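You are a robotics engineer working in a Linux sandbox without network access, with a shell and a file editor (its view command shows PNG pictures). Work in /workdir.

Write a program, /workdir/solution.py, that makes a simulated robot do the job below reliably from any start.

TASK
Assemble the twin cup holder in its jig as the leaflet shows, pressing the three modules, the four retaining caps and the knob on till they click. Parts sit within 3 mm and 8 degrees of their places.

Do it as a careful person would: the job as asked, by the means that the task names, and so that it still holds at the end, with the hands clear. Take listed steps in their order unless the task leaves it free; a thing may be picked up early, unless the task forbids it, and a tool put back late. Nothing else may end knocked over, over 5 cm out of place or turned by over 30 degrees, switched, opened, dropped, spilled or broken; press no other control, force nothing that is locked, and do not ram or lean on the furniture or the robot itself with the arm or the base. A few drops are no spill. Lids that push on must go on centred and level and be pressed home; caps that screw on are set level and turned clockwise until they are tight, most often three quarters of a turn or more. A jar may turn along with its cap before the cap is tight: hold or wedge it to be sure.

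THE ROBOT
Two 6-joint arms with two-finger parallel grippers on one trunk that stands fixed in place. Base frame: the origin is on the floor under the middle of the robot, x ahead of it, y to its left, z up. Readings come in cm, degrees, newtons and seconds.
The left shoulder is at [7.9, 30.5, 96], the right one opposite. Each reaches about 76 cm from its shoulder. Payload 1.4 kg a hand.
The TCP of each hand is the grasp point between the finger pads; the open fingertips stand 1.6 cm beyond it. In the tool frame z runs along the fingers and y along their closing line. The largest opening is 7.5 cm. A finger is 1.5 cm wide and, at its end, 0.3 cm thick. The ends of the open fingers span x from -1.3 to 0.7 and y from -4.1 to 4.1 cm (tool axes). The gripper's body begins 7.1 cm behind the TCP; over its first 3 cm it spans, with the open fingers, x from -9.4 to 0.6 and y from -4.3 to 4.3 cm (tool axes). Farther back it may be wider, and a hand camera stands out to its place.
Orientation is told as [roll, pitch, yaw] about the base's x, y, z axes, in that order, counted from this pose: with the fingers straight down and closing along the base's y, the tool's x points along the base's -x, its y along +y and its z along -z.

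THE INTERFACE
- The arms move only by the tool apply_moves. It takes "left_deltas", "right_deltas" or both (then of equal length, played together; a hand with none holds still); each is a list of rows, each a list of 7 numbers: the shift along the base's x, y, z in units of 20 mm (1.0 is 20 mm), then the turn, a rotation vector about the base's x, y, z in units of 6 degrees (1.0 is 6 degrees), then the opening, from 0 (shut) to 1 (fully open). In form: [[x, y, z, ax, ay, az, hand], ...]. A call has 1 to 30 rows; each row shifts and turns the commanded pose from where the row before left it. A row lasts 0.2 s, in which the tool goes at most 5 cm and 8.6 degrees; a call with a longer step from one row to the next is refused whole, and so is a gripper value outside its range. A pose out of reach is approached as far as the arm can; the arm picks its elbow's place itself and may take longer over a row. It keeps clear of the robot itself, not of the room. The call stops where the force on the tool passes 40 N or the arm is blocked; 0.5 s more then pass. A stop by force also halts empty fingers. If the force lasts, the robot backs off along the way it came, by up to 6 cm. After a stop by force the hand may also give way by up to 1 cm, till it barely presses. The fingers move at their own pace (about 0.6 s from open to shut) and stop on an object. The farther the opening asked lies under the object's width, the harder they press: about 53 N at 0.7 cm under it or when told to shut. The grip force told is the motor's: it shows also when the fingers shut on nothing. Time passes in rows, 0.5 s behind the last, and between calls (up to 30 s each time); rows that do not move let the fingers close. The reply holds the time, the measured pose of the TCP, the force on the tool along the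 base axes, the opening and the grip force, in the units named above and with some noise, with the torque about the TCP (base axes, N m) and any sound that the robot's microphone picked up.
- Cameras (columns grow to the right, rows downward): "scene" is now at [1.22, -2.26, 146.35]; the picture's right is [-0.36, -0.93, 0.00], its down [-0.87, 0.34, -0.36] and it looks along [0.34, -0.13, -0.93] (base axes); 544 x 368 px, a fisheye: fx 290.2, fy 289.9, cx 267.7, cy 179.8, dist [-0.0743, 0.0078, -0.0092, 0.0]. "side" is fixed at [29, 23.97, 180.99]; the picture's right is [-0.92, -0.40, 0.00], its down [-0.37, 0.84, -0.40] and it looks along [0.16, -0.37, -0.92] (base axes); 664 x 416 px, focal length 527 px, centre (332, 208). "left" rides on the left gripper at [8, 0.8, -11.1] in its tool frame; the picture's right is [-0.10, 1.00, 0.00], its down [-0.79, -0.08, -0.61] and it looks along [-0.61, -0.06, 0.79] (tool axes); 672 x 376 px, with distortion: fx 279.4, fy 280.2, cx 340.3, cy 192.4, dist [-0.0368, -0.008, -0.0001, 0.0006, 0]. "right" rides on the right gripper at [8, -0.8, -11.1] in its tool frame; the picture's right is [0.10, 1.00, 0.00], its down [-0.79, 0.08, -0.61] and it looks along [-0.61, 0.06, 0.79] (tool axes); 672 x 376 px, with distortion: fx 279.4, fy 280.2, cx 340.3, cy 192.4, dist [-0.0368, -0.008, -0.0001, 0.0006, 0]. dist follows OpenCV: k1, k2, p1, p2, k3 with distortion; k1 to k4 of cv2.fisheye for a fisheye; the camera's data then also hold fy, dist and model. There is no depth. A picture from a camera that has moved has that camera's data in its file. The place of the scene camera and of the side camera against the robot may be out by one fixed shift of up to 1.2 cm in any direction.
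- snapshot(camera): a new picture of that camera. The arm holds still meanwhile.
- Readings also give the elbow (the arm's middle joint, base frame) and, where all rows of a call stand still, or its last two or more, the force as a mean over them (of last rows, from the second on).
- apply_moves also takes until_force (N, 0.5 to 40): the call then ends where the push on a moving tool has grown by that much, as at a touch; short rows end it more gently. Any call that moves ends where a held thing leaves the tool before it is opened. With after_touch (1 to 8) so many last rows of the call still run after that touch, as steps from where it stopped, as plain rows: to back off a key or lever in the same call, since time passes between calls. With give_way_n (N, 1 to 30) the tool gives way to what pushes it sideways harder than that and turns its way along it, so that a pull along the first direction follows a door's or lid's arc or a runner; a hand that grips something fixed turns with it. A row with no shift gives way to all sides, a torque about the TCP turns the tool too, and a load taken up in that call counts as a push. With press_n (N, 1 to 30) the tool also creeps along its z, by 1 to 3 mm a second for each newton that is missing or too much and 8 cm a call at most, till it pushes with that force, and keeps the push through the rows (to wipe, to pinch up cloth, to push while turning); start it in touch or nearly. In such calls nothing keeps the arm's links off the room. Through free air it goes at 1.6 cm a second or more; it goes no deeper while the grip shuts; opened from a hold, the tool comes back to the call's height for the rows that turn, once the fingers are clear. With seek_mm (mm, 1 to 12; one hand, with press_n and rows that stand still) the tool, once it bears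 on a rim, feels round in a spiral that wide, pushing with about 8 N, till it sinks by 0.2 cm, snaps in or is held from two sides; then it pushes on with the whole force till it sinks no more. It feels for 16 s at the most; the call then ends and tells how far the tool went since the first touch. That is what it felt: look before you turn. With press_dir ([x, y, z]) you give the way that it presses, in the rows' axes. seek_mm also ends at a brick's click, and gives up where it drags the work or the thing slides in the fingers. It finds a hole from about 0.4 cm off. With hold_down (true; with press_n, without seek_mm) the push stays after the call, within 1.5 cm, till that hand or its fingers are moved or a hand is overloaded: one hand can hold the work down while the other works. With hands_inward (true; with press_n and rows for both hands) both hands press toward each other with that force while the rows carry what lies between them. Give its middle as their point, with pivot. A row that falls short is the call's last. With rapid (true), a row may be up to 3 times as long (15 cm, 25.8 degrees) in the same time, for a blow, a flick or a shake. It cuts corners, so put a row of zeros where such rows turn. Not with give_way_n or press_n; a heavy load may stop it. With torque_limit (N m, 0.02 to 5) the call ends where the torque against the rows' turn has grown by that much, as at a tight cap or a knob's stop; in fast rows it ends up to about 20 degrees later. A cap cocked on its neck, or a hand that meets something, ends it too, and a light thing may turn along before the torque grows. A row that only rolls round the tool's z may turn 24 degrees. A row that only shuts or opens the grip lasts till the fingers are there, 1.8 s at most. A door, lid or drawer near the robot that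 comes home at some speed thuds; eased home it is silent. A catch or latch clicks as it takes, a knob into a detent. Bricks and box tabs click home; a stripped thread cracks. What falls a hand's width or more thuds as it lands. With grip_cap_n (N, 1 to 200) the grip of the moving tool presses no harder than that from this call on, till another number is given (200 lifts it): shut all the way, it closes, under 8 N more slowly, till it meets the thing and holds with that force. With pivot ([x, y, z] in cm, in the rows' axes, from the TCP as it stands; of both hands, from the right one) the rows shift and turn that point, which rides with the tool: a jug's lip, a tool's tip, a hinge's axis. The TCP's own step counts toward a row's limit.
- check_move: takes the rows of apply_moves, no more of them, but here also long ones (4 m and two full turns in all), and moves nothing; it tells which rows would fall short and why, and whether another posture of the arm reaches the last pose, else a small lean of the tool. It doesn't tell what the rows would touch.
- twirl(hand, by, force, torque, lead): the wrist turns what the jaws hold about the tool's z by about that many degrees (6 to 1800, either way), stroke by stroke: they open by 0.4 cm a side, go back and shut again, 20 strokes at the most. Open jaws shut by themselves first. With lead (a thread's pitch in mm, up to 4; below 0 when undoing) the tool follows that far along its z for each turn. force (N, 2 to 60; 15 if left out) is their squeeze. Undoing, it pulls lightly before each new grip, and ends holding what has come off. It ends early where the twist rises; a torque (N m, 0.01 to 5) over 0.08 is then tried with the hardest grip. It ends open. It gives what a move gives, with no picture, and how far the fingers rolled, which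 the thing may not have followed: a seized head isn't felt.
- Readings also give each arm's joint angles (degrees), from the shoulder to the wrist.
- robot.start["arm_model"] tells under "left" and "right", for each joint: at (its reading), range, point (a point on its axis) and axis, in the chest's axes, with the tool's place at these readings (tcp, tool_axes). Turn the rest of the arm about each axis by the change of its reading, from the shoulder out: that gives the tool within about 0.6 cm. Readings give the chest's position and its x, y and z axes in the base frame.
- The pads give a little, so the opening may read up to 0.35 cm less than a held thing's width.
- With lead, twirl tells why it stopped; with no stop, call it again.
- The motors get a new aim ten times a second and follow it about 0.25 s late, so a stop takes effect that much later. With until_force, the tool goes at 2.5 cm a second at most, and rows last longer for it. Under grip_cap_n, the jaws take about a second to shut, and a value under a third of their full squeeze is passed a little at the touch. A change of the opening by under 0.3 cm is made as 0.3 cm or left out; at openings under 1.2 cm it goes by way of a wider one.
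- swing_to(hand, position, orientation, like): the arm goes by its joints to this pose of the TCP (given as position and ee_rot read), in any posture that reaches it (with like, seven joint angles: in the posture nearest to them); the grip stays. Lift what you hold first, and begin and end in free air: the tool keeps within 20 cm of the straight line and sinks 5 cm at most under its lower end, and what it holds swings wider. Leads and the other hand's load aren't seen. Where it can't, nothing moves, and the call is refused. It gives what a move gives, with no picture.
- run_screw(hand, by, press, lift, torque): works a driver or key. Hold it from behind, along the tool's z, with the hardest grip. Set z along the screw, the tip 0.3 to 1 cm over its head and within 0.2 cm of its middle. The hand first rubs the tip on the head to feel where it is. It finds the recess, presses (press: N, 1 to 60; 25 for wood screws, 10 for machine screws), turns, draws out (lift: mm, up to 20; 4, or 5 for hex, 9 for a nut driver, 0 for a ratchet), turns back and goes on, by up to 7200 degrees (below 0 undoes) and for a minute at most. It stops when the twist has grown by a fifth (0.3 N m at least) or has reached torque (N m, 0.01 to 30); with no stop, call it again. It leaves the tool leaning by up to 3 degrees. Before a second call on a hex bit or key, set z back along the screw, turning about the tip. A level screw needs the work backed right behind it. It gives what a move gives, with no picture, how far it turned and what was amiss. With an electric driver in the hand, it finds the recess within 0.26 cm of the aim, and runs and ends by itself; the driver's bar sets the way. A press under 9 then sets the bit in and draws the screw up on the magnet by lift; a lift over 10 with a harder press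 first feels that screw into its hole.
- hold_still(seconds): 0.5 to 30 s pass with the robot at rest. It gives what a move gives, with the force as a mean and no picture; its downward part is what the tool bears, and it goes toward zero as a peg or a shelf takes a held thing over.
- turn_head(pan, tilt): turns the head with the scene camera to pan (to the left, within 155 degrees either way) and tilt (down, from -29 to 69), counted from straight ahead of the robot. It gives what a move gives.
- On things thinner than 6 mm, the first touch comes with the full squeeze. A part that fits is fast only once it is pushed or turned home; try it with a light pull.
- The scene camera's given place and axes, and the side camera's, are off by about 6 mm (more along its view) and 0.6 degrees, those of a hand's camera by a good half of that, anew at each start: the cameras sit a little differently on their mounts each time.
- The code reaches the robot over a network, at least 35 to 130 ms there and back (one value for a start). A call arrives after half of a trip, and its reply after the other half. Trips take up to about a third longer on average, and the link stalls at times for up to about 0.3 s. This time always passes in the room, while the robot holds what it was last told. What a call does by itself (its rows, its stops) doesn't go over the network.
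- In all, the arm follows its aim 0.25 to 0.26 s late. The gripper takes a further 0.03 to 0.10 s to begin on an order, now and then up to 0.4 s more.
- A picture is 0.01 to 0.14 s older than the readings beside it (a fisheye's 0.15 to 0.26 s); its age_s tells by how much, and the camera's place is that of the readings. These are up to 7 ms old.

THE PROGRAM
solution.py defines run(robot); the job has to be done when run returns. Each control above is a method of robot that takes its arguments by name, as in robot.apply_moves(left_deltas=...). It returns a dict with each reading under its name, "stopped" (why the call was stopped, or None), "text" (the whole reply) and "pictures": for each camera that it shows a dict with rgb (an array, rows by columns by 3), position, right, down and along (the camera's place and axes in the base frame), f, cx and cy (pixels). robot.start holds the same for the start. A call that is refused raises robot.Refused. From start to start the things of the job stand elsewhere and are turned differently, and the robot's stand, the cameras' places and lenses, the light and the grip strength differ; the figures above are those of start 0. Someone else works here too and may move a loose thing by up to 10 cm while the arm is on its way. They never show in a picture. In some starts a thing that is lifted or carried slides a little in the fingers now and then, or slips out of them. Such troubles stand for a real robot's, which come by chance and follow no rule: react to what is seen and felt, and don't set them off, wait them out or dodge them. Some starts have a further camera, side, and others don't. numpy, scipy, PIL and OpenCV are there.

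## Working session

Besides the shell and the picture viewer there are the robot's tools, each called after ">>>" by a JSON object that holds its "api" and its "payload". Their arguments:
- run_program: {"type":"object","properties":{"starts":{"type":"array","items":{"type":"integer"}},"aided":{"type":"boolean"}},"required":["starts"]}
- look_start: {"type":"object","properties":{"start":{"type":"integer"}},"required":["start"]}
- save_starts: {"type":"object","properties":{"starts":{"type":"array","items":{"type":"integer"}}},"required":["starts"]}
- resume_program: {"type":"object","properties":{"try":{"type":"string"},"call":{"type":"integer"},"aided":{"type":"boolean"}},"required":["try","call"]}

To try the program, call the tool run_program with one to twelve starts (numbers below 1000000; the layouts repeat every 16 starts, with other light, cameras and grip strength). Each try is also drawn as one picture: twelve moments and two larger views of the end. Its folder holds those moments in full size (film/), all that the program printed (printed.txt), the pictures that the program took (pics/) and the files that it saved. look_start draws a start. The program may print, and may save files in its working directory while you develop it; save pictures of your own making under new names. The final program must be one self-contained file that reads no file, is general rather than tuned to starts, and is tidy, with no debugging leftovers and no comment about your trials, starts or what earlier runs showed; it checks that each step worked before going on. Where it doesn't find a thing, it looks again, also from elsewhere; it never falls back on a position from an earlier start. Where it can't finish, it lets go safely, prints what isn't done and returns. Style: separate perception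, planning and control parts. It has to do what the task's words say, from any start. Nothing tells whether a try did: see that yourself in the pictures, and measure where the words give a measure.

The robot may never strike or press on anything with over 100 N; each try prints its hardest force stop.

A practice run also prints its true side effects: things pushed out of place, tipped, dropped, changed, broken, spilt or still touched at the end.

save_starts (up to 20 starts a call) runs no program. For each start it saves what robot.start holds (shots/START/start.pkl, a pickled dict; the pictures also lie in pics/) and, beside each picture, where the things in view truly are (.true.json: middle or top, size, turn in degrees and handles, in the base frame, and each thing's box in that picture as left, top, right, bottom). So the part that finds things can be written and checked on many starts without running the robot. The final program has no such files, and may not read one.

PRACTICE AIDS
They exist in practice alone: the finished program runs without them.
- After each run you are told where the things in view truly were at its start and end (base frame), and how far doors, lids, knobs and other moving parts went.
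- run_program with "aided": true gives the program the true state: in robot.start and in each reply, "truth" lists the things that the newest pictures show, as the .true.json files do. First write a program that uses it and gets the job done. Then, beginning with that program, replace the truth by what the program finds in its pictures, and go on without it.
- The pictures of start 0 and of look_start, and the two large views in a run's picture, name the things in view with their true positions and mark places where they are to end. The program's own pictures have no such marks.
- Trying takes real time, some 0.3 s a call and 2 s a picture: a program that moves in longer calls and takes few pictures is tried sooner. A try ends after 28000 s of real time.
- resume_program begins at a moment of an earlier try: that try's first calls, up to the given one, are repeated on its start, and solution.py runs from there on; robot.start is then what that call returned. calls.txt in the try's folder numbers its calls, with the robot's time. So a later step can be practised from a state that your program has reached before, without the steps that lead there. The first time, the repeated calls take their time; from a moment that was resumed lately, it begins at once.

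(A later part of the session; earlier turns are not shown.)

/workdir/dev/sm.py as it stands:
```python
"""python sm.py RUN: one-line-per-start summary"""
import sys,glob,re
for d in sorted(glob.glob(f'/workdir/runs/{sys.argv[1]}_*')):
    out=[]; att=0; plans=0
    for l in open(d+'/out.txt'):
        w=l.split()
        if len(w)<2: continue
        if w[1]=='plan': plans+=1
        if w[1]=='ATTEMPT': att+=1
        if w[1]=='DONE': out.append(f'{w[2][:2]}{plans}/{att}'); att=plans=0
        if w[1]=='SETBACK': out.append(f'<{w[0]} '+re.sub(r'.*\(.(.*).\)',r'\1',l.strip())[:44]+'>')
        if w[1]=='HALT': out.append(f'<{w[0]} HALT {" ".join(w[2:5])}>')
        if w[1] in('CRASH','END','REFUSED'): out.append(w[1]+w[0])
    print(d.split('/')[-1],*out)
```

>>> {"api": "run_program", "payload": {"starts": [307,314,315,316,317,318,319,323,330,335]}}

```text
start 307: the program ran to its end; ended at 1765 s after 1069 calls; force stops 0; side effects: none; picture: runs/030_start307/film.png
truly, at the start (base frame, cm): blue well mat middle [38.3, 19.4, 74.4], turned -147.0 degrees; white light ring middle [67.6, 8.8, 74.4], turned -82.0 degrees; blue well mat middle [48.8, 6.7, 74.4], turned -32.0 degrees; white light ring middle [41.9, -34.1, 74.4], turned 21.0 degrees; orange grip finger middle [58.1, 2.8, 75.4], turned 11.0 degrees; orange grip finger middle [54.2, 22.8, 75.4], turned -79.0 degrees; orange grip finger middle [51.5, 17.4, 75.4], turned 161.0 degrees; orange grip finger middle [57.0, 16.2, 75.4], turned 73.0 degrees; orange grip finger middle [52.8, 30.2, 75.4], turned 143.0 degrees; orange grip finger middle [71.4, 18.2, 75.4], turned -83.0 degrees; black trim bezel middle [65.4, -11.5, 74.4], turned -91.0 degrees; black charger module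 middle [53.4, -43.0, 75.0], turned -7.0 degrees; yellow lamp module middle [75.0, -36.3, 74.7], turned 113.0 degrees; green dimmer module middle [66.2, -34.9, 74.9], turned 122.0 degrees; silver dimmer knob middle [70.2, -29.6, 74.7], turned 156.0 degrees; white retaining cap middle [35.2, -4.0, 74.6], turned 125.0 degrees
truly, at the end (base frame, cm): blue well mat middle [50.3, -18.3, 75.3], turned -90.0 degrees; white light ring middle [50.4, -6.8, 80.4], turned 136.0 degrees; blue well mat middle [50.4, -6.9, 75.3], turned -89.0 degrees; white light ring middle [50.3, -18.2, 80.4], turned 142.0 degrees; orange grip finger middle [50.4, -22.5, 79.3], turned -90.0 degrees; orange grip finger middle [46.2, -18.2, 79.3], turned -179.0 degrees; orange grip finger middle [46.2, -6.8, 79.3], turned 179.0 degrees; orange grip finger middle [50.5, -2.6, 79.3], turned 90.0 degrees; orange grip finger middle [54.7, -6.9, 79.3], turned 0.0 degrees; orange grip finger middle [54.7, -18.3, 79.3], turned 0.0 degrees; black trim bezel middle [50.5, -12.6, 81.2], turned -90.0 degrees; black charger module middle [46.5, -12.5, 79.9], turned 90.0 degrees; yellow lamp module middle [50.5, -12.5, 79.3], turned 90.0 degrees; green dimmer module middle [54.5, -12.5, 80.2], turned 180.0 degrees; silver dimmer knob middle [54.5, -12.5, 82.5], turned 107.0 degrees; white retaining cap middle [46.1, -2.5, 82.3], turned 125.0 degrees

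start 314: the program ran to its end; ended at 1527 s after 947 calls; force stops 0; side effects: none; picture: runs/030_start314/film.png
truly, at the start (base frame, cm): blue well mat middle [47.5, 2.4, 74.4], turned 111.0 degrees; white light ring middle [68.3, -4.6, 74.4], turned -99.0 degrees; blue well mat middle [57.3, -2.5, 74.4], turned -90.0 degrees; white light ring middle [71.4, -43.2, 74.4], turned -94.0 degrees; orange grip finger middle [39.7, 4.2, 75.4], turned -148.0 degrees; orange grip finger middle [42.1, -6.2, 75.4], turned 132.0 degrees; orange grip finger middle [65.4, 9.3, 75.4], turned -82.0 degrees; orange grip finger middle [36.3, -1.3, 75.4], turned 26.0 degrees; orange grip finger middle [50.5, 12.4, 75.4], turned 178.0 degrees; orange grip finger middle [35.2, 11.1, 75.4], turned -127.0 degrees; black trim bezel middle [68.8, -22.8, 74.4], turned -91.0 degrees; black charger module middle [46.7, -44.4, 75.0], turned 113.0 degrees; yellow lamp module middle [62.2, -40.2, 74.7], turned -171.0 degrees; green dimmer module middle [41.7, -50.8, 74.9], turned -10.0 degrees; silver dimmer knob middle [38.0, -41.1, 74.7], turned 168.0 degrees; white retaining cap middle [60.7, -55.3, 74.6], turned 119.0 degrees
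truly, at the end (base frame, cm): blue well mat middle [50.4, -28.3, 75.3], turned 90.0 degrees; white light ring middle [50.5, -17.0, 80.4], turned -38.0 degrees; blue well mat middle [50.3, -16.9, 75.3], turned -89.0 degrees; white light ring middle [50.5, -28.1, 80.4], turned 161.0 degrees; orange grip finger middle [46.2, -28.2, 79.3], turned 180.0 degrees; orange grip finger middle [50.5, -12.6, 79.3], turned 89.0 degrees; orange grip finger middle [50.5, -32.5, 79.3], turned -90.0 degrees; orange grip finger middle [46.2, -16.8, 79.3], turned -180.0 degrees; orange grip finger middle [54.7, -16.8, 79.3], turned -1.0 degrees; orange grip finger middle [54.7, -28.2, 79.3], turned 1.0 degrees; black trim bezel middle [50.4, -22.6, 81.2], turned -90.0 degrees; black charger module middle [46.5, -22.5, 79.9], turned -90.0 degrees; yellow lamp module middle [50.5, -22.5, 79.3], turned 90.0 degrees; green dimmer module middle [54.5, -22.5, 80.2], turned -180.0 degrees; silver dimmer knob middle [54.5, -22.5, 82.5], turned 104.0 degrees; white retaining cap middle [46.0, -12.5, 82.3], turned -63.0 degrees

start 315: the program ran to its end; ended at 1568 s after 952 calls; force stops 1, the hardest at 40 N; side effects: none; picture: runs/030_start315/film.png
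truly, at the start (base frame, cm): blue well mat middle [55.3, 13.5, 74.4], turned 7.0 degrees; white light ring middle [68.1, 5.7, 74.4], turned 178.0 degrees; blue well mat middle [36.5, -18.6, 74.4], turned 113.0 degrees; white light ring middle [67.5, -37.3, 74.4], turned 60.0 degrees; orange grip finger middle [57.3, 3.5, 75.4], turned -29.0 degrees; orange grip finger middle [39.8, -8.0, 75.4], turned 154.0 degrees; orange grip finger middle [74.0, 15.7, 75.4], turned -23.0 degrees; orange grip finger middle [35.2, -3.9, 75.4], turned -128.0 degrees; orange grip finger middle [60.0, 26.3, 75.4], turned -4.0 degrees; orange grip finger middle [38.0, 8.0, 75.4], turned -144.0 degrees; black trim bezel middle [68.4, -12.6, 74.4], turned -86.0 degrees; black charger module middle [37.0, -33.8, 75.0], turned -58.0 degrees; yellow lamp module middle [35.4, -26.5, 74.7], turned -167.0 degrees; green dimmer module middle [44.1, -38.9, 74.9], turned -85.0 degrees; silver dimmer knob middle [50.8, -31.1, 74.7], turned -82.0 degrees; white retaining cap middle [35.0, -44.4, 74.6], turned 19.0 degrees
truly, at the end (base frame, cm): blue well mat middle [50.3, -6.9, 75.3], turned 91.0 degrees; white light ring middle [50.4, -6.8, 80.4], turned 38.0 degrees; blue well mat middle [50.4, -18.3, 75.3], turned 89.0 degrees; white light ring middle [50.5, -18.2, 80.4], turned 36.0 degrees; orange grip finger middle [50.4, -22.5, 79.3], turned -90.0 degrees; orange grip finger middle [46.2, -6.8, 79.3], turned 180.0 degrees; orange grip finger middle [54.7, -18.2, 79.3], turned 1.0 degrees; orange grip finger middle [46.1, -18.2, 79.3], turned 180.0 degrees; orange grip finger middle [54.7, -6.8, 79.3], turned 0.0 degrees; orange grip finger middle [50.4, -2.6, 79.3], turned 89.0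 degrees; black trim bezel middle [50.4, -12.5, 81.2], turned -90.0 degrees; black charger module middle [46.4, -12.5, 79.9], turned 90.0 degrees; green dimmer module middle [54.4, -12.5, 80.2], turned -180.0 degrees; silver dimmer knob middle [54.5, -12.5, 82.5], turned 157.0 degrees; white retaining cap middle [54.8, -2.5, 82.3], turned 138.0 degrees; white retaining cap middle [46.0, -2.5, 82.3], turned -100.0 degrees

start 316: the program ran to its end; ended at 1667 s after 1000 calls; force stops 0; side effects: none; picture: runs/030_start316/film.png
truly, at the start (base frame, cm): blue well mat middle [38.0, -17.8, 74.4], turned 104.0 degrees; white light ring middle [68.2, 9.1, 74.4], turned -98.0 degrees; blue well mat middle [40.1, 6.5, 74.4], turned 23.0 degrees; white light ring middle [59.6, -32.5, 74.4], turned -104.0 degrees; orange grip finger middle [45.4, 21.3, 75.4], turned -150.0 degrees; orange grip finger middle [35.0, 13.6, 75.4], turned 174.0 degrees; orange grip finger middle [56.8, 4.3, 75.4], turned 111.0 degrees; orange grip finger middle [50.0, 8.2, 75.4], turned -141.0 degrees; orange grip finger middle [52.8, 20.8, 75.4], turned -131.0 degrees; orange grip finger middle [59.7, 17.9, 75.4], turned 50.0 degrees; black trim bezel middle [67.0, -12.5, 74.4], turned -90.0 degrees; black charger module middle [76.3, -42.1, 75.0], turned -175.0 degrees; yellow lamp module middle [39.1, -35.4, 74.7], turned 51.0 degrees; green dimmer module middle [59.7, -42.4, 74.9], turned -147.0 degrees; silver dimmer knob middle [49.5, -31.1, 74.7], turned 63.0 degrees; white retaining cap middle [53.2, -43.7, 74.6], turned -12.0 degrees
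truly, at the end (base frame, cm): blue well mat middle [50.3, -18.3, 75.3], turned 90.0 degrees; white light ring middle [50.4, -6.7, 80.4], turned 124.0 degrees; blue well mat middle [50.4, -6.9, 75.3], turned -90.0 degrees; white light ring middle [50.4, -18.1, 80.4], turned -102.0 degrees; orange grip finger middle [54.7, -6.9, 79.3], turned 0.0 degrees; orange grip finger middle [46.2, -18.2, 79.3], turned 180.0 degrees; orange grip finger middle [46.2, -6.8, 79.3], turned 180.0 degrees; orange grip finger middle [50.5, -2.6, 79.3], turned 90.0 degrees; orange grip finger middle [54.7, -18.2, 79.3], turned 0.0 degrees; orange grip finger middle [50.4, -22.5, 79.3], turned -90.0 degrees; black trim bezel middle [50.4, -12.6, 81.2], turned -90.0 degrees; black charger module middle [46.4, -12.5, 79.9], turned 90.0 degrees; yellow lamp module middle [50.4, -12.5, 79.3], turned -90.0 degrees; green dimmer module middle [54.5, -12.5, 80.2], turned 90.0 degrees; silver dimmer knob middle [54.5, -12.5, 82.5], turned -74.0 degrees; white retaining cap middle [54.9, -2.5, 82.3], turned 48.0 degrees

start 317: the program ran to its end; ended at 1370 s after 835 calls; force stops 0; side effects: none; picture: runs/030_start317/film.png
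truly, at the start (base frame, cm): blue well mat middle [43.1, 5.4, 74.4], turned -12.0 degrees; white light ring middle [59.3, 12.9, 74.4], turned -27.0 degrees; blue well mat middle [46.8, 24.8, 74.4], turned 41.0 degrees; white light ring middle [59.0, -34.1, 74.4], turned 14.0 degrees; orange grip finger middle [73.6, 10.0, 75.4], turned -179.0 degrees; orange grip finger middle [40.7, -18.4, 75.4], turned -147.0 degrees; orange grip finger middle [34.8, 18.3, 75.4], turned -94.0 degrees; orange grip finger middle [41.3, -1.5, 75.4], turned 87.0 degrees; orange grip finger middle [35.8, 10.2, 75.4], turned 128.0 degrees; orange grip finger middle [52.4, 4.0, 75.4], turned -43.0 degrees; black trim bezel middle [65.1, -8.5, 74.4], turned -88.0 degrees; black charger module middle [35.4, -22.9, 75.0], turned 29.0 degrees; yellow lamp module middle [68.3, -40.5, 74.7], turned -73.0 degrees; green dimmer module middle [55.7, -42.4, 74.9], turned -8.0 degrees; silver dimmer knob middle [37.0, -35.9, 74.7], turned -117.0 degrees; white retaining cap middle [48.5, -30.4, 74.6], turned 14.0 degrees
truly, at the end (base frame, cm): blue well mat middle [50.4, -6.9, 75.3], turned -90.0 degrees; white light ring middle [50.5, -6.8, 80.4], turned -40.0 degrees; blue well mat middle [50.4, -18.3, 75.3], turned 89.0 degrees; white light ring middle [50.5, -18.1, 80.4], turned 43.0 degrees; orange grip finger middle [54.8, -18.2, 79.3], turned 0.0 degrees; orange grip finger middle [46.3, -18.2, 79.3], turned 179.0 degrees; orange grip finger middle [54.8, -6.8, 79.3], turned 0.0 degrees; orange grip finger middle [46.3, -6.8, 79.3], turned -180.0 degrees; orange grip finger middle [50.5, -2.5, 79.3], turned 90.0 degrees; orange grip finger middle [50.5, -22.5, 79.3], turned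 -90.0 degrees; black trim bezel middle [50.6, -12.4, 81.2], turned -90.0 degrees; black charger module middle [46.5, -12.5, 79.9], turned 90.0 degrees; yellow lamp module middle [50.5, -12.5, 79.3], turned -90.0 degrees; green dimmer module middle [54.5, -12.5, 80.2], turned -180.0 degrees; silver dimmer knob middle [54.5, -12.5, 82.5], turned -159.0 degrees; white retaining cap middle [46.1, -2.5, 82.3], turned 129.0 degrees

start 318: the program ran to its end; ended at 1553 s after 939 calls; force stops 0; side effects: none; picture: runs/030_start318/film.png
truly, at the start (base frame, cm): blue well mat middle [48.0, 30.8, 74.4], turned -30.0 degrees; white light ring middle [70.0, 12.5, 74.4], turned -75.0 degrees; blue well mat middle [56.6, 13.5, 74.4], turned -29.0 degrees; white light ring middle [62.6, -29.0, 74.4], turned -115.0 degrees; orange grip finger middle [44.0, 7.1, 75.4], turned -165.0 degrees; orange grip finger middle [69.1, 21.4, 75.4], turned -160.0 degrees; orange grip finger middle [38.8, 0.1, 75.4], turned -41.0 degrees; orange grip finger middle [38.4, 11.0, 75.4], turned -155.0 degrees; orange grip finger middle [47.3, 13.3, 75.4], turned 49.0 degrees; orange grip finger middle [50.2, 22.2, 75.4], turned 6.0 degrees; black trim bezel middle [69.0, -8.3, 74.4], turned -77.0 degrees; black charger module middle [40.1, -7.7, 75.0], turned -65.0 degrees; yellow lamp module middle [38.5, -37.4, 74.7], turned 42.0 degrees; green dimmer module middle [74.0, -37.0, 74.9], turned 18.0 degrees; silver dimmer knob middle [42.4, -28.4, 74.7], turned 164.0 degrees; white retaining cap middle [37.8, -21.9, 74.6], turned 130.0 degrees
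truly, at the end (base frame, cm): blue well mat middle [50.5, -13.4, 75.3], turned -87.0 degrees; white light ring middle [50.5, -1.9, 80.4], turned -117.0 degrees; blue well mat middle [50.4, -1.8, 75.3], turned -89.0 degrees; white light ring middle [50.4, -13.3, 80.4], turned -101.0 degrees; orange grip finger middle [46.2, -13.3, 79.3], turned 180.0 degrees; orange grip finger middle [54.7, -1.9, 79.3], turned 0.0 degrees; orange grip finger middle [46.2, -1.9, 79.3], turned -180.0 degrees; orange grip finger middle [50.5, -17.5, 79.3], turned -90.0 degrees; orange grip finger middle [50.5, 2.4, 79.3], turned 90.0 degrees; orange grip finger middle [54.7, -13.3, 79.3], turned 0.0 degrees; black trim bezel middle [50.4, -7.6, 81.2], turned -90.0 degrees; black charger module middle [46.5, -7.6, 79.9], turned 90.0 degrees; yellow lamp module middle [50.5, -7.6, 79.3], turned -90.0 degrees; green dimmer module middle [54.5, -7.6, 80.2], turned 180.0 degrees; silver dimmer knob middle [54.5, -7.6, 82.5], turned -91.0 degrees; white retaining cap middle [54.9, 2.4, 82.3], turned 14.0 degrees

start 319: the program ran to its end; ended at 1888 s after 1130 calls; force stops 0; side effects: none; picture: runs/030_start319/film.png
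truly, at the start (base frame, cm): blue well mat middle [47.5, 28.9, 74.4], turned -89.0 degrees; white light ring middle [64.0, 6.8, 74.4], turned -94.0 degrees; blue well mat middle [49.0, 12.1, 74.4], turned -89.0 degrees; white light ring middle [57.8, -32.5, 74.4], turned -91.0 degrees; orange grip finger middle [46.8, 3.7, 75.4], turned -155.0 degrees; orange grip finger middle [53.0, 21.8, 75.4], turned -39.0 degrees; orange grip finger middle [56.5, 7.9, 75.4], turned -159.0 degrees; orange grip finger middle [61.2, 19.2, 75.4], turned -78.0 degrees; orange grip finger middle [35.5, -3.7, 75.4], turned 72.0 degrees; orange grip finger middle [41.5, 8.7, 75.4], turned -126.0 degrees; black trim bezel middle [67.2, -11.2, 74.4], turned -88.0 degrees; black charger module middle [38.3, -27.8, 75.0], turned -147.0 degrees; yellow lamp module middle [76.8, -41.1, 74.7], turned -80.0 degrees; green dimmer module middle [67.2, -36.5, 74.9], turned -16.0 degrees; silver dimmer knob middle [53.9, -40.4, 74.7], turned -88.0 degrees; white retaining cap middle [48.4, -31.6, 74.6], turned 93.0 degrees
truly, at the end (base frame, cm): blue well mat middle [50.5, -18.3, 75.3], turned 89.0 degrees; white light ring middle [50.4, -6.8, 80.4], turned 124.0 degrees; blue well mat middle [50.4, -6.8, 75.3], turned 90.0 degrees; white light ring middle [50.4, -18.2, 80.4], turned -75.0 degrees; orange grip finger middle [50.6, -22.5, 79.3], turned -90.0 degrees; orange grip finger middle [54.8, -6.9, 79.3], turned 0.0 degrees; orange grip finger middle [50.6, -2.6, 79.3], turned 90.0 degrees; orange grip finger middle [54.8, -18.3, 79.3], turned 1.0 degrees; orange grip finger middle [46.3, -6.9, 79.3], turned -180.0 degrees; orange grip finger middle [46.3, -18.2, 79.3], turned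 180.0 degrees; black trim bezel middle [50.6, -12.6, 81.2], turned -90.0 degrees; black charger module middle [46.6, -12.5, 79.9], turned 90.0 degrees; yellow lamp module middle [50.6, -12.5, 79.3], turned -90.0 degrees; green dimmer module middle [54.6, -12.6, 80.2], turned -180.0 degrees; silver dimmer knob middle [54.6, -12.6, 82.5], turned -43.0 degrees; white retaining cap middle [55.0, -2.5, 82.3], turned 152.0 degrees

start 323: the program ran to its end; ended at 2117 s after 1266 calls; force stops 0; side effects: none; picture: runs/030_start323/film.png
truly, at the start (base frame, cm): blue well mat middle [38.3, 19.4, 74.4], turned -147.0 degrees; white light ring middle [67.6, 8.8, 74.4], turned -82.0 degrees; blue well mat middle [48.8, 6.7, 74.4], turned -32.0 degrees; white light ring middle [41.9, -34.1, 74.4], turned 21.0 degrees; orange grip finger middle [58.1, 2.8, 75.4], turned 11.0 degrees; orange grip finger middle [54.2, 22.8, 75.4], turned -79.0 degrees; orange grip finger middle [51.5, 17.4, 75.4], turned 161.0 degrees; orange grip finger middle [57.0, 16.2, 75.4], turned 73.0 degrees; orange grip finger middle [52.8, 30.2, 75.4], turned 143.0 degrees; orange grip finger middle [71.4, 18.2, 75.4], turned -83.0 degrees; black trim bezel middle [65.4, -11.5, 74.4], turned -91.0 degrees; black charger module middle [53.4, -43.0, 75.0], turned -7.0 degrees; yellow lamp module middle [75.0, -36.3, 74.7], turned 113.0 degrees; green dimmer module middle [66.2, -34.9, 74.9], turned 122.0 degrees; silver dimmer knob middle [70.2, -29.6, 74.7], turned 156.0 degrees; white retaining cap middle [35.2, -4.0, 74.6], turned 125.0 degrees
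truly, at the end (base frame, cm): blue well mat middle [50.3, -18.3, 75.3], turned -90.0 degrees; white light ring middle [50.5, -6.8, 80.4], turned 127.0 degrees; blue well mat middle [50.4, -6.9, 75.3], turned -91.0 degrees; white light ring middle [50.4, -18.2, 80.4], turned 157.0 degrees; orange grip finger middle [46.3, -6.8, 79.3], turned 180.0 degrees; orange grip finger middle [50.4, -22.5, 79.3], turned -90.0 degrees; orange grip finger middle [46.2, -18.2, 79.3], turned 180.0 degrees; orange grip finger middle [50.6, -2.6, 79.3], turned 90.0 degrees; orange grip finger middle [54.8, -6.9, 79.3], turned 0.0 degrees; orange grip finger middle [54.7, -18.3, 79.3], turned -1.0 degrees; black trim bezel middle [50.5, -12.6, 81.2], turned -90.0 degrees; black charger module middle [46.5, -12.5, 79.9], turned 90.0 degrees; yellow lamp module middle [50.5, -12.6, 79.3], turned 90.0 degrees; green dimmer module middle [54.5, -12.6, 80.2], turned 179.0 degrees; silver dimmer knob middle [54.5, -12.6, 82.5], turned -129.0 degrees; white retaining cap middle [46.2, -2.5, 82.3], turned -38.0 degrees

start 330: the program ran to its end; ended at 1718 s after 1031 calls; force stops 0; side effects: none; picture: runs/030_start330/film.png
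truly, at the start (base frame, cm): blue well mat middle [47.5, 2.4, 74.4], turned 110.0 degrees; white light ring middle [68.3, -4.7, 74.4], turned -99.0 degrees; blue well mat middle [57.3, -2.5, 74.4], turned -90.0 degrees; white light ring middle [71.4, -43.2, 74.4], turned -94.0 degrees; orange grip finger middle [39.7, 4.2, 75.4], turned -148.0 degrees; orange grip finger middle [42.1, -6.3, 75.4], turned 132.0 degrees; orange grip finger middle [65.4, 9.3, 75.4], turned -82.0 degrees; orange grip finger middle [36.3, -1.3, 75.4], turned 26.0 degrees; orange grip finger middle [50.5, 12.4, 75.4], turned 178.0 degrees; orange grip finger middle [35.2, 11.0, 75.4], turned -127.0 degrees; black trim bezel middle [68.7, -22.8, 74.4], turned -91.0 degrees; black charger module middle [46.7, -44.4, 75.0], turned 113.0 degrees; yellow lamp module middle [62.2, -40.2, 74.7], turned -171.0 degrees; green dimmer module middle [41.7, -50.8, 74.9], turned -10.0 degrees; silver dimmer knob middle [38.0, -41.1, 74.7], turned 168.0 degrees; white retaining cap middle [60.7, -55.3, 74.6], turned 118.0 degrees
truly, at the end (base frame, cm): blue well mat middle [50.4, -28.2, 75.3], turned 91.0 degrees; white light ring middle [50.5, -16.8, 80.4], turned -126.0 degrees; blue well mat middle [50.4, -16.8, 75.3], turned -90.0 degrees; white light ring middle [50.5, -28.1, 80.4], turned -149.0 degrees; orange grip finger middle [46.2, -16.8, 79.3], turned -180.0 degrees; orange grip finger middle [50.5, -12.6, 79.3], turned 90.0 degrees; orange grip finger middle [54.8, -16.8, 79.3], turned 0.0 degrees; orange grip finger middle [54.8, -28.2, 79.3], turned 1.0 degrees; orange grip finger middle [46.3, -28.2, 79.3], turned 179.0 degrees; orange grip finger middle [50.5, -32.4, 79.3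], turned -90.0 degrees; black trim bezel middle [50.4, -22.5, 81.2], turned -90.0 degrees; black charger module middle [46.5, -22.5, 79.9], turned -90.0 degrees; yellow lamp module middle [50.5, -22.5, 79.3], turned 90.0 degrees; green dimmer module middle [54.5, -22.5, 80.2], turned -180.0 degrees; silver dimmer knob middle [54.5, -22.5, 82.5], turned 76.0 degrees; white retaining cap middle [46.1, -12.5, 82.3], turned -62.0 degrees

start 335: the program ran to its end; ended at 2146 s after 1285 calls; force stops 0; side effects: none; picture: runs/030_start335/film.png
truly, at the start (base frame, cm): blue well mat middle [47.5, 28.9, 74.4], turned -89.0 degrees; white light ring middle [64.0, 6.8, 74.4], turned -94.0 degrees; blue well mat middle [49.0, 12.1, 74.4], turned -89.0 degrees; white light ring middle [57.8, -32.5, 74.4], turned -91.0 degrees; orange grip finger middle [46.8, 3.7, 75.4], turned -155.0 degrees; orange grip finger middle [53.0, 21.8, 75.4], turned -39.0 degrees; orange grip finger middle [56.5, 7.9, 75.4], turned -159.0 degrees; orange grip finger middle [61.2, 19.2, 75.4], turned -78.0 degrees; orange grip finger middle [35.5, -3.7, 75.4], turned 72.0 degrees; orange grip finger middle [41.5, 8.7, 75.4], turned -126.0 degrees; black trim bezel middle [67.2, -11.2, 74.4], turned -88.0 degrees; black charger module middle [38.3, -27.8, 75.0], turned -147.0 degrees; yellow lamp module middle [76.8, -41.1, 74.7], turned -80.0 degrees; green dimmer module middle [67.2, -36.5, 74.9], turned -16.0 degrees; silver dimmer knob middle [53.9, -40.4, 74.7], turned -88.0 degrees; white retaining cap middle [48.4, -31.6, 74.6], turned 93.0 degrees
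truly, at the end (base frame, cm): blue well mat middle [50.4, -18.3, 75.3], turned 92.0 degrees; white light ring middle [50.4, -6.9, 80.4], turned 148.0 degrees; blue well mat middle [50.3, -6.9, 75.3], turned 90.0 degrees; white light ring middle [50.4, -18.2, 80.4], turned -77.0 degrees; orange grip finger middle [46.2, -6.9, 79.3], turned 180.0 degrees; orange grip finger middle [54.7, -6.9, 79.3], turned 0.0 degrees; orange grip finger middle [50.5, -2.6, 79.3], turned 90.0 degrees; orange grip finger middle [54.7, -18.3, 79.3], turned 0.0 degrees; orange grip finger middle [50.4, -22.5, 79.3], turned -90.0 degrees; orange grip finger middle [46.2, -18.3, 79.3], turned -180.0 degrees; black trim bezel middle [50.4, -12.6, 81.2], turned -90.0 degrees; black charger module middle [46.5, -12.6, 79.9], turned 90.0 degrees; yellow lamp module middle [50.5, -12.6, 79.3], turned -90.0 degrees; green dimmer module middle [54.5, -12.6, 80.2], turned -180.0 degrees; silver dimmer knob middle [54.5, -12.5, 82.5], turned -51.0 degrees; white retaining cap middle [54.9, -2.6, 82.3], turned 173.0 degrees
```

```bash
cd /workdir/dev; python sm.py 030 2>&1 | cut -c1-220 | head -150; python proof.py 030
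```

```text
030_start307 ma1/1 ma2/2 <264 the grip missed a grip finger> <272 a grip finger is not where it should be> gr4/1 gr1/1 gr1/1 gr2/1 gr2/1 gr2/1 di4/2 la4/1 ch6/2 ri1/1 ri2/1 be3/1 ca1/1 ca1/2 ca1/1 ca1/1 kn2/1 END1765
030_start314 ma1/2 ma1/1 gr1/1 gr1/1 <303 the grip missed a grip finger> <308 a grip finger is not where it should be> gr3/1 gr2/1 gr2/1 gr2/1 di4/1 la3/1 ch3/1 ri2/1 ri2/1 be1/3 ca1/1 ca1/2 ca1/1 ca2/1 kn1/2 END1527
030_start315 ma1/1 ma2/1 gr1/2 gr2/1 gr1/1 gr1/1 gr2/1 gr2/1 di3/1 <875 HALT stopped in row> la3/2 ch2/3 ri2/1 ri2/1 be3/1 ca1/1 ca1/1 ca1/1 ca3/1 kn1/1 END1568
030_start316 ma1/1 ma1/1 <190 the grip missed a grip finger> <196 a grip finger is not where it should be> gr4/1 gr1/1 gr2/1 gr2/1 gr2/2 gr2/2 di3/3 la3/1 ch6/1 ri1/2 ri2/1 be1/1 ca1/1 ca1/1 ca1/2 ca1/2 kn1/1 END1667
030_start317 ma1/1 ma2/1 gr1/1 gr1/1 gr1/1 gr1/1 gr2/1 gr2/1 di3/1 <847 HALT stopped in row> la4/1 ch2/1 ri1/2 ri1/1 be1/1 ca1/1 ca1/2 ca1/1 ca1/1 kn1/1 END1370
030_start318 <126 HALT stopped in row> <129 eft hand): the held thing left the tool; the> ma3/1 <215 HALT stopped in row> <218 ight hand): the held thing left the tool; th> ma4/1 gr1/2 gr1/1 gr1/1 gr1/1 gr2/1 gr2/1 di4/2
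030_start319 ma2/1 ma2/1 <257 a grip finger is not where it should be> gr2/1 gr1/1 gr1/1 gr1/1 gr2/1 gr2/1 di3/1 la4/3 ch2/1 ri1/1 ri2/1 be2/1 ca1/2 ca1/1 ca1/3 ca1/1 <1784 a knob won't go into its place> kn2/9 END1888
030_start323 ma1/1 ma2/1 gr2/1 gr1/1 gr2/1 gr2/1 <663 a grip finger won't go into its place> gr3/7 gr2/1 di4/1 la4/1 <1127 no grasp of a charger holds good> ch10/2 ri1/1 ri2/1 be4/2 ca1/1 ca1/1 ca1/1 ca1/1 <2038 a knob w
030_start330 ma1/1 ma1/1 gr1/1 <241 the grip missed a grip finger> <257 the grip missed a grip finger> gr3/1 gr2/1 gr2/1 gr3/1 gr1/1 <604 a dimmer is not where it should be> di7/1 la3/1 ch3/1 ri2/1 ri2/1 <1138 HALT stopp
030_start335 ma2/1 ma2/2 gr1/1 gr1/1 gr1/1 gr1/1 gr2/1 gr2/1 <622 a dimmer is not where it should be> di6/1 la4/1 ch2/2 ri1/1 ri2/1 <1263 the grip missed a bezel> be4/2 ca1/1 ca1/1 <1647 a cap won't go into its place> ca
```

```bash
cd /workdir/dev; python sm.py 030 2>&1 | grep -E "start(318|323|330|335)"; ls /tmp/proof.png
```

```text
030_start318 <126 HALT stopped in row> <129 eft hand): the held thing left the tool; the> ma3/1 <215 HALT stopped in row> <218 ight hand): the held thing left the tool; th> ma4/1 gr1/2 gr1/1 gr1/1 gr1/1 gr2/1 gr2/1 di4/2 la3/1 ch2/1 ri1/1 ri2/1 be2/1 ca1/1 ca1/2 ca1/1 ca1/1 kn1/1 END1553
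030_start323 ma1/1 ma2/1 gr2/1 gr1/1 gr2/1 gr2/1 <663 a grip finger won't go into its place> gr3/7 gr2/1 di4/1 la4/1 <1127 no grasp of a charger holds good> ch10/2 ri1/1 ri2/1 be4/2 ca1/1 ca1/1 ca1/1 ca1/1 <2038 a knob won't go into its place> kn3/8 END2117
030_start330 ma1/1 ma1/1 gr1/1 <241 the grip missed a grip finger> <257 the grip missed a grip finger> gr3/1 gr2/1 gr2/1 gr3/1 gr1/1 <604 a dimmer is not where it should be> di7/1 la3/1 ch3/1 ri2/1 ri2/1 <1138 HALT stopped in row> <1142 ight hand): the held thing left the tool; th> be4/1 ca1/1 ca1/1 ca1/1 ca2/1 <1657 a knob won't go into its place> kn2/7 END1718
030_start335 ma2/1 ma2/2 gr1/1 gr1/1 gr1/1 gr1/1 gr2/1 gr2/1 <622 a dimmer is not where it should be> di6/1 la4/1 ch2/2 ri1/1 ri2/1 <1263 the grip missed a bezel> be4/2 ca1/1 ca1/1 <1647 a cap won't go into its place> ca2/7 ca1/1 <1975 a knob won't go into its place> kn2/11 END2146
/tmp/proof.png
```

View /tmp/proof.png

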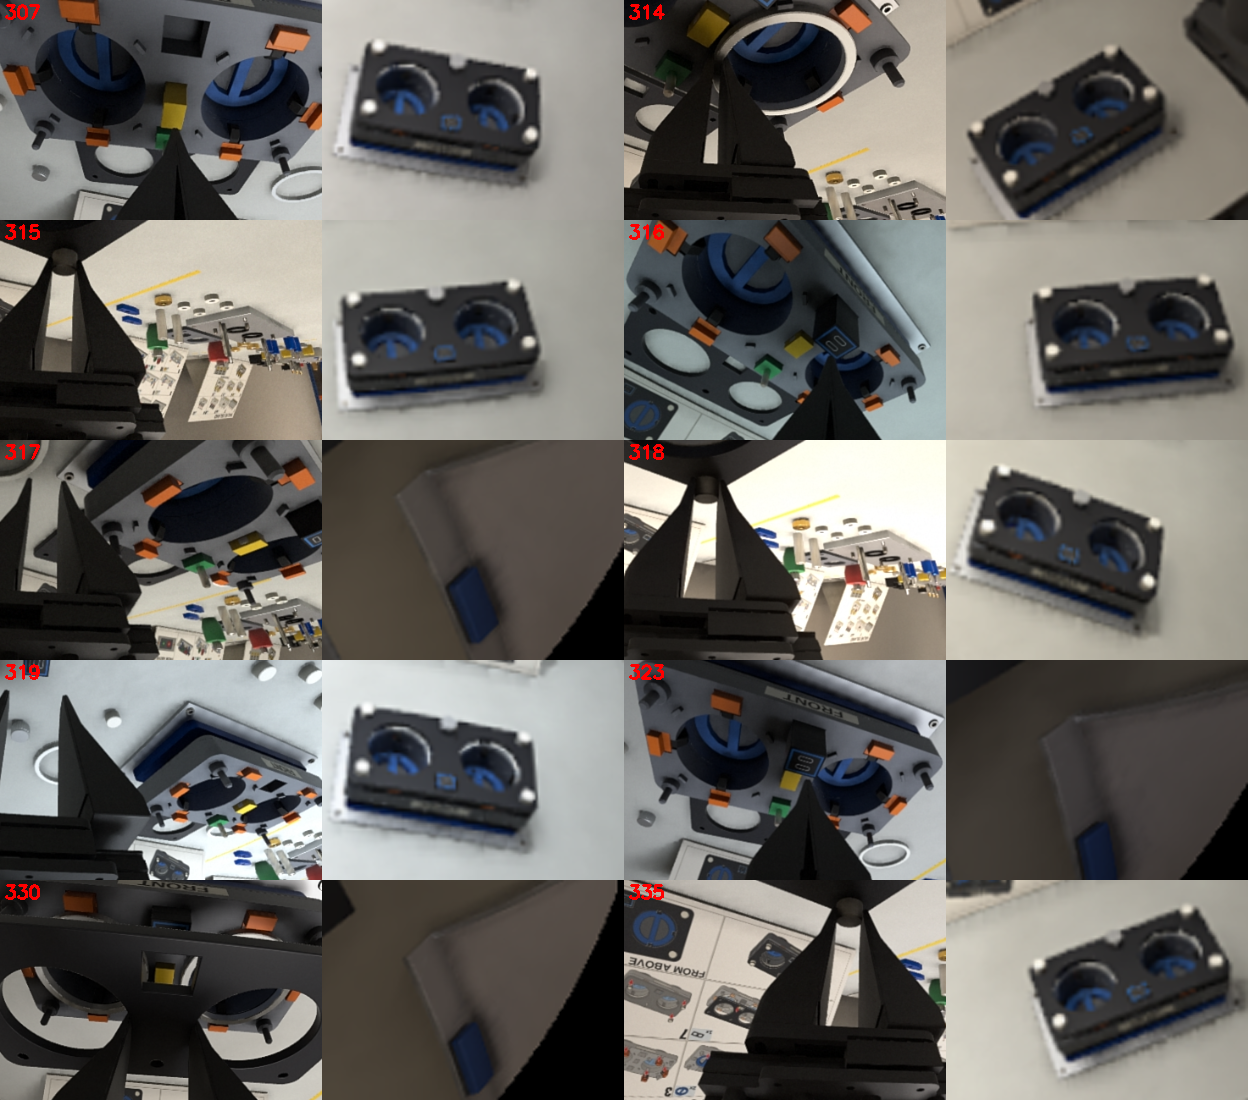

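```bash
cd /workdir/dev; cat proof.py; ls ../runs/030_start317 ../runs/030_start317/film; ls ../runs/*.png | tail -3; tail -30 ../runs/030_start317/out.txt | cut -c1-200
```

```text
"""python proof.py RUN: per try, the housing before the bezel goes on, and the end."""
import sys,glob,re,cv2,numpy as np
tiles=[]
for d in sorted(glob.glob(f'/workdir/runs/{sys.argv[1]}_start*')):
    P=sorted([p for p in glob.glob(d+'/pics/*.png') if 'left' in p or 'right' in p],key=lambda p:int(re.findall(r'(\d+)_\w+\.png',p)[0]))
    best=None
    for k,p in enumerate(P):
        if k<0.55*len(P): continue
        im=cv2.imread(p); h,s,v=cv2.split(cv2.cvtColor(im,cv2.COLOR_BGR2HSV))
        o=((h>3)&(h<17)&(s>120)&(v>70)).astype(np.uint8); g=((h>50)&(h<85)&(s>70)&(v>40)).sum(); y=((h>21)&(h<34)&(s>110)&(v>80)).sum()
        n,l,st,c=cv2.connectedComponentsWithStats(cv2.morphologyEx(o,cv2.MORPH_CLOSE,np.ones((7,7),np.uint8)))
        big=st[1:,4]>40
        if big.sum()<1: continue
        sc=min(big.sum(),6)+(g>30)+(y>30)+k/len(P)
        if best is None or sc>best[0]: best=(sc,im,c[1:][big].mean(0),p)
    im,c=best[1],best[2]; x=int(np.clip(c[0]-190,0,672-380)); y=int(np.clip(c[1]-130,0,376-260))
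    a=cv2.resize(im[y:y+260,x:x+380],(322,220))
    e=cv2.imread(sorted(glob.glob(d+'/film/11_*.png'))[0]); g=cv2.GaussianBlur(e,(0,0),2)
    h,s,v=cv2.split(cv2.cvtColor(e,cv2.COLOR_BGR2HSV)); b=((h>98)&(h<120)&(s>90)&(v>30)).astype(np.float32)
    b=cv2.GaussianBlur(b*(cv2.blur((v<60).astype(np.float32),(41,41))),(0,0),14); cy,cx=np.unravel_index(b.argmax(),b.shape)
    x=int(np.clip(cx-70,0,e.shape[1]-140)); y=int(np.clip(cy-55,0,e.shape[0]-102))
    t=np.hstack([a,cv2.resize(e[y:y+102,x:x+140],(302,220),interpolation=cv2.INTER_CUBIC)])
    cv2.putText(t,d.split('start')[1],(4,18),0,0.6,(0,0,255),2); tiles.append(t)
if len(tiles)%2: tiles.append(tiles[0]*0)
cv2.imwrite('/tmp/proof.png',np.vstack([np.hstack(tiles[i:i+2]) for i in range(0,len(tiles),2)]))
../runs/030_start317:
calls.txt
film
film.png
log.pkl
out.txt
pics
printed.txt
solution.py
state_118.pkl
state_148.pkl
state_179.pkl
state_214.pkl
state_248.pkl
state_297.pkl
state_344.pkl
state_421.pkl
state_502.pkl
state_52.pkl
state_557.pkl
state_595.pkl
state_629.pkl
state_663.pkl
state_692.pkl
state_733.pkl
state_75.pkl
state_766.pkl
state_797.pkl
state_834.pkl

../runs/030_start317/film:
00_0s.png
01_37s.png
02_108s.png
03_157s.png
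04_220s.png
05_309s.png
06_480s.png
07_671s.png
08_878s.png
09_1028s.png
10_1200s.png
11_1370s.png
1330   slipped .64 .43
1330   held #289 .64 36 [-.01 -.03 -.01 -.00 .04 -.00]
1332   anchor #290 .84 372 [.00 .02 .00 -.01 -.06 -.02]
1332   held #291 .75 36 [.00 .00 -.00 .00 .00 .00]
1338   anchor #292 .82 388 [.03 -.02 .01 -.02 -.00 -.00]
1338   held #293 .65 37 [-.01 -.00 -.01 .00 .00 .00]
1338   resting -.01 -.92
1343   anchor #294 .85 370 [.02 -.04 .04 .01 -.06 -.02]
1343   held #295 .72 36 [.01 .00 .00 .00 .00 .00]
1344     trim [-.15 -.62 -.76 -.00] [.10 -.00 .28 -1.43 -.75 -.04]
1345     trim [-.31 .57 -.17 -.00] [-.01 -.02 .02 .22 -.08 -.02]
1346     trim [-.29 .36 -.00 -.00] [.14 -.02 -.05 .19 .01 -.02]
1347     trim [-.25 .24 -.13 -.00] [-.06 -.33 -.02 .06 -.03 .06]
1348     trim [.10 .21 .00 -.00] [.10 -.02 .36 -.14 .02 -.03]
1349     trim [-.10 .00 -.24 -.00] [-.09 -.12 .30 -.01 -.19 .02]
1350     trim [-.10 -.25 .19 -.00] [.01 -.23 .71 -1.05 .17 -.01]
1351     trim [-.24 .14 .00 -.00] [-.02 -.07 .22 .19 -.08 -.01]
1351  hover [.07 -.05 .09]
1353  touch [.06 -.17 -.23]
1357  stir [.05 -.11 -.71]
1358   anchor #296 .82 349 [-.08 .06 -.01 -.01 -.02 .03]
1358   held #297 .62 37 [-.01 .00 -.01 -.00 .00 -.00]
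1358  seen [.08 -.03 -.61]
1359  press 10 1.74 [-2.8, -.8, 10.4] 0 [-.09 4.55 1.89 1.26 -3.58 .14]
1361   TEXT heard snap
1361  press 18 1.55 [1.6, .1, 18.3] 1 [-.01 7.11 3.83 2.09 -7.11 .16]
1363 ATTEMPT knob 0 level True
1366 DONE knob
1366 STATE 834 cpu 120.78 MB 375
1370 ENDls: cannot access '../runs/*.png': No such file or directory
```

```bash
cd /workdir/dev; python - <<'E'
import cv2,glob,numpy as np
t=[]
for s in (317,323,330):
    f=sorted(glob.glob(f'../runs/030_start{s}/film/11_*.png'))[0]
    e=cv2.imread(f); t.append(e)
cv2.imwrite('/tmp/a.png',np.hstack(t))
E
```

```text
(no output)
```

View /tmp/a.png

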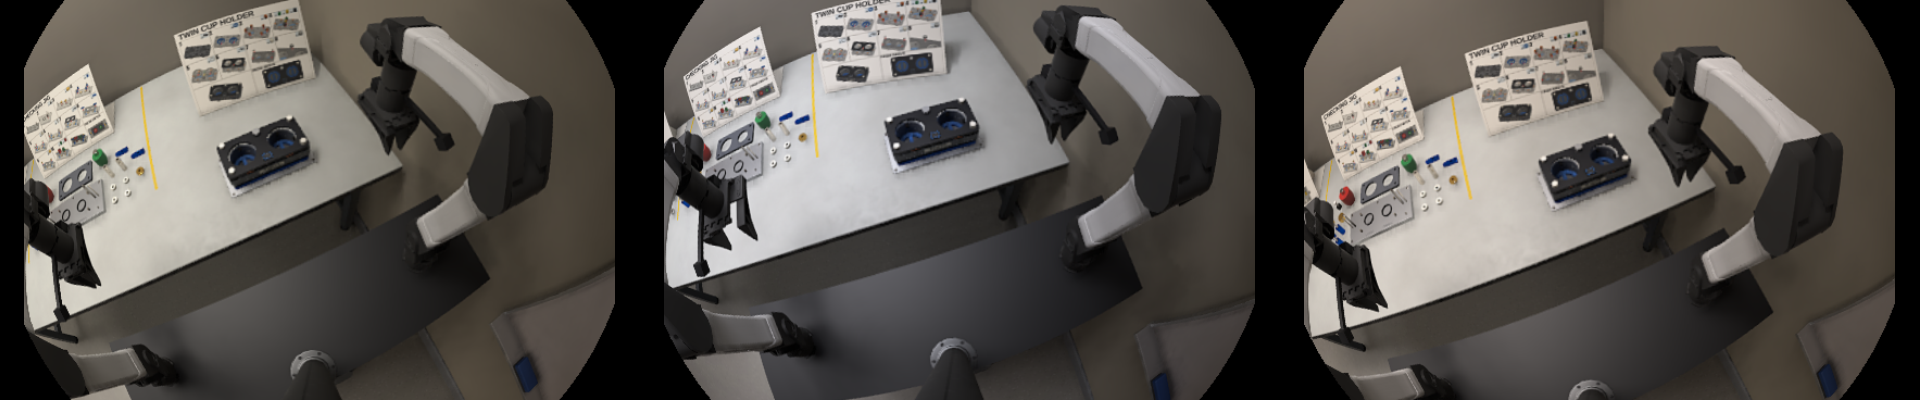

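```bash
cd /workdir/runs; for s in 319 330; do echo "=== $s"; awk '/DONE cap/{n++} n>=4' 030_start$s/out.txt | grep -vE "trim|anchor|held #" | cut -c1-150 | head -90; done
```

```text
=== 319
1603 DONE cap
1603 STATE 954 cpu 121.09 MB 403
1603 plan knob right  lean 15 15 cost 4.25 place 0 .00 pad [.00 .00 .85]
1609   locate knob #309  .54 1.00 .30 [-.00 -.02 -.27 .03 .03 -.00]
1613  at [-.03 .00 .20 -.01 .17 -.05]
1614  grip 1.96 2.10
1616   slipped .61 .41
1628   slipped .61 .43
1638   resting .02 -.95
1658  hover [-1.13 -.56 -.25]
1659  touch [-1.10 -.94 -.88]
1660  seen [-.98 -.93 -.84]
1660 ATTEMPT knob 0 level False
1677  hover [-.57 -1.05 -.40]
1678  touch [-.54 -1.33 -.88]
1679  seen [-.41 -1.35 -.90]
1679 ATTEMPT knob 1 level False
1697  hover [-.44 -.92 .05]
1700  touch [-.26 -1.36 -.82]
1700  seen [-.40 -1.31 -.79]
1700 ATTEMPT knob 2 level False
1709   resting -.01 -.96
1729  hover [-.80 -.81 -.36]
1730  touch [-.85 -1.01 -.74]
1731  seen [-.77 -.94 -.68]
1731 ATTEMPT knob 3 level False
1749  hover [-.60 -.98 -.26]
1750  touch [-.52 -1.35 -.89]
1751  seen [-.42 -1.38 -.90]
1751 ATTEMPT knob 4 level False
1769  hover [.09 -1.25 -.31]
1770  touch [.12 -1.45 -.61]
1771  seen [.16 -1.36 -.55]
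1771 ATTEMPT knob 5 level False
1781  set [.24 -.27 -.02 -.01 -.80 -.35]
1784 SETBACK Setback("a knob won't go into its place")
1790   locate knob #345  .78 1.00 .00 [-.39 -.16 .06 .23 .22 .00]
1790 plan knob right  lean 20 20 cost 4.52 place 0 .00 pad [.00 .00 .85]
1796   locate knob #346  .78 1.00 .30 [-.04 .09 .11 -.73 .36 -.00]
1800  at [.08 .24 .15 -.18 .19 .10]
1801  grip 1.96 2.10
1818   resting .27 -.64
1837  hover [-.43 -.87 -.05]
1840  touch [-.35 -1.61 -.94]
1841  seen [-.22 -1.60 -.85]
1841 ATTEMPT knob 0 level False
1858  hover [-.07 -1.16 -.19]
1860  touch [-.02 -1.49 -.63]
1860  seen [.04 -1.47 -.57]
1860 ATTEMPT knob 1 level False
1874  hover [-.01 .17 .15]
1875  touch [.06 -.03 -.62]
1876  seen [.06 -.03 -.62]
1878  press 10 1.87 [-1.2, -.8, 12.3] 0 [.16 4.99 1.68 1.93 -.17 -.06]
1879   TEXT heard snap
1879  press 18 1.65 [.9, .4, 22.2] 1 [.09 8.12 2.38 4.01 -.12 .00]
1881 ATTEMPT knob 2 level True
1884 DONE knob
1884 STATE 1129 cpu 126.05 MB 403
1888 END
=== 330
1485 DONE cap
1485 STATE 878 cpu 131.10 MB 379
1485 plan knob right  lean 15 15 cost 2.72 place 0 .00 pad [.00 .00 .85]
1492   locate knob #293 A .67 1.00 .30 [-.06 -.50 .62 .20 .23 .00]
1497  at [.03 .05 .08 -.11 -.23 .08]
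1498  grip 2.01 2.10
1500   slipped .62 .68
1508   slipped .34 .56
1519  hover [.03 .14 .67]
1523  touch [.09 .12 .61]
1527  stir [.10 .13 .70]
1531  stir [.13 .13 .69]
1532  seen [.00 .11 .75]
1532 ATTEMPT knob 0 level False
1541  hover [.03 -.00 .57]
1545  touch [.13 -.01 .50]
1549  stir [.09 -.02 .59]
1553  stir [.08 -.02 .59]
1554  seen [.01 -.01 .76]
1554 ATTEMPT knob 1 level False
1563  hover [-.20 .21 .56]
1567  touch [-.16 .19 .46]
1571  stir [-.26 .23 .55]
1575  stir [-.19 .25 .55]
1576  seen [-.19 .24 .76]
1576 ATTEMPT knob 2 level False
1586  hover [.19 .04 .60]
1589  touch [.23 -.00 .51]
1594  stir [.19 -.01 .56]
1598  stir [.21 .02 .58]
1598  seen [.14 .01 .76]
1598 ATTEMPT knob 3 level False
1608  hover [-.01 .17 .48]
1611  touch [.06 .22 .41]
1615  stir [-.05 .21 .48]
1619  stir [-.03 .20 .50]
1620  seen [-.16 .26 .77]
1620 ATTEMPT knob 4 level False
1630  hover [-.09 .06 .48]
1633  touch [-.04 .05 .43]
1637  stir [-.06 .08 .49]
1641  stir [-.06 .09 .47]
1642  seen [-.10 .13 .76]
1642 ATTEMPT knob 5 level False
1654  set [-.21 -.18 -.06 -.05 .12 -.19]
1657 SETBACK Setback("a knob won't go into its place")
1661   locate knob #326 A .76 1.00 .00 [-.27 .04 .26 -.15 -.31 -.00]
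1661 plan knob right  lean 15 15 cost 2.77 place 0 .00 pad [.00 .00 .85]
1665   locate knob #328 A .58 1.00 .30 [-.07 -.02 .15 .01 .06 -.00]
1670  at [.26 .01 -.02 .03 -.15 .06]
1671  grip 2.01 2.10
1689   resting -.10 -.69
1698  hover [.03 .13 .42]
1701  touch [-.09 .07 -.12]
1705  stir [-.07 .06 -.53]
1706  sunk [.03 .06 -.64]
1707  seen [.02 .05 -.71]
1709  press 10 1.80 [1.2, .4, 11.0] 0 [.12 4.79 1.69 1.96 .03 -.04]
1710   TEXT heard snap
1710  press 18 1.64 [.5, .7, 20.0] 1 [.10 7.43 3.43 3.22 .01 .01]
1712 ATTEMPT knob 0 level True
1715 DONE knob
1715 STATE 1030 cpu 135.33 MB 379
1718 END
```

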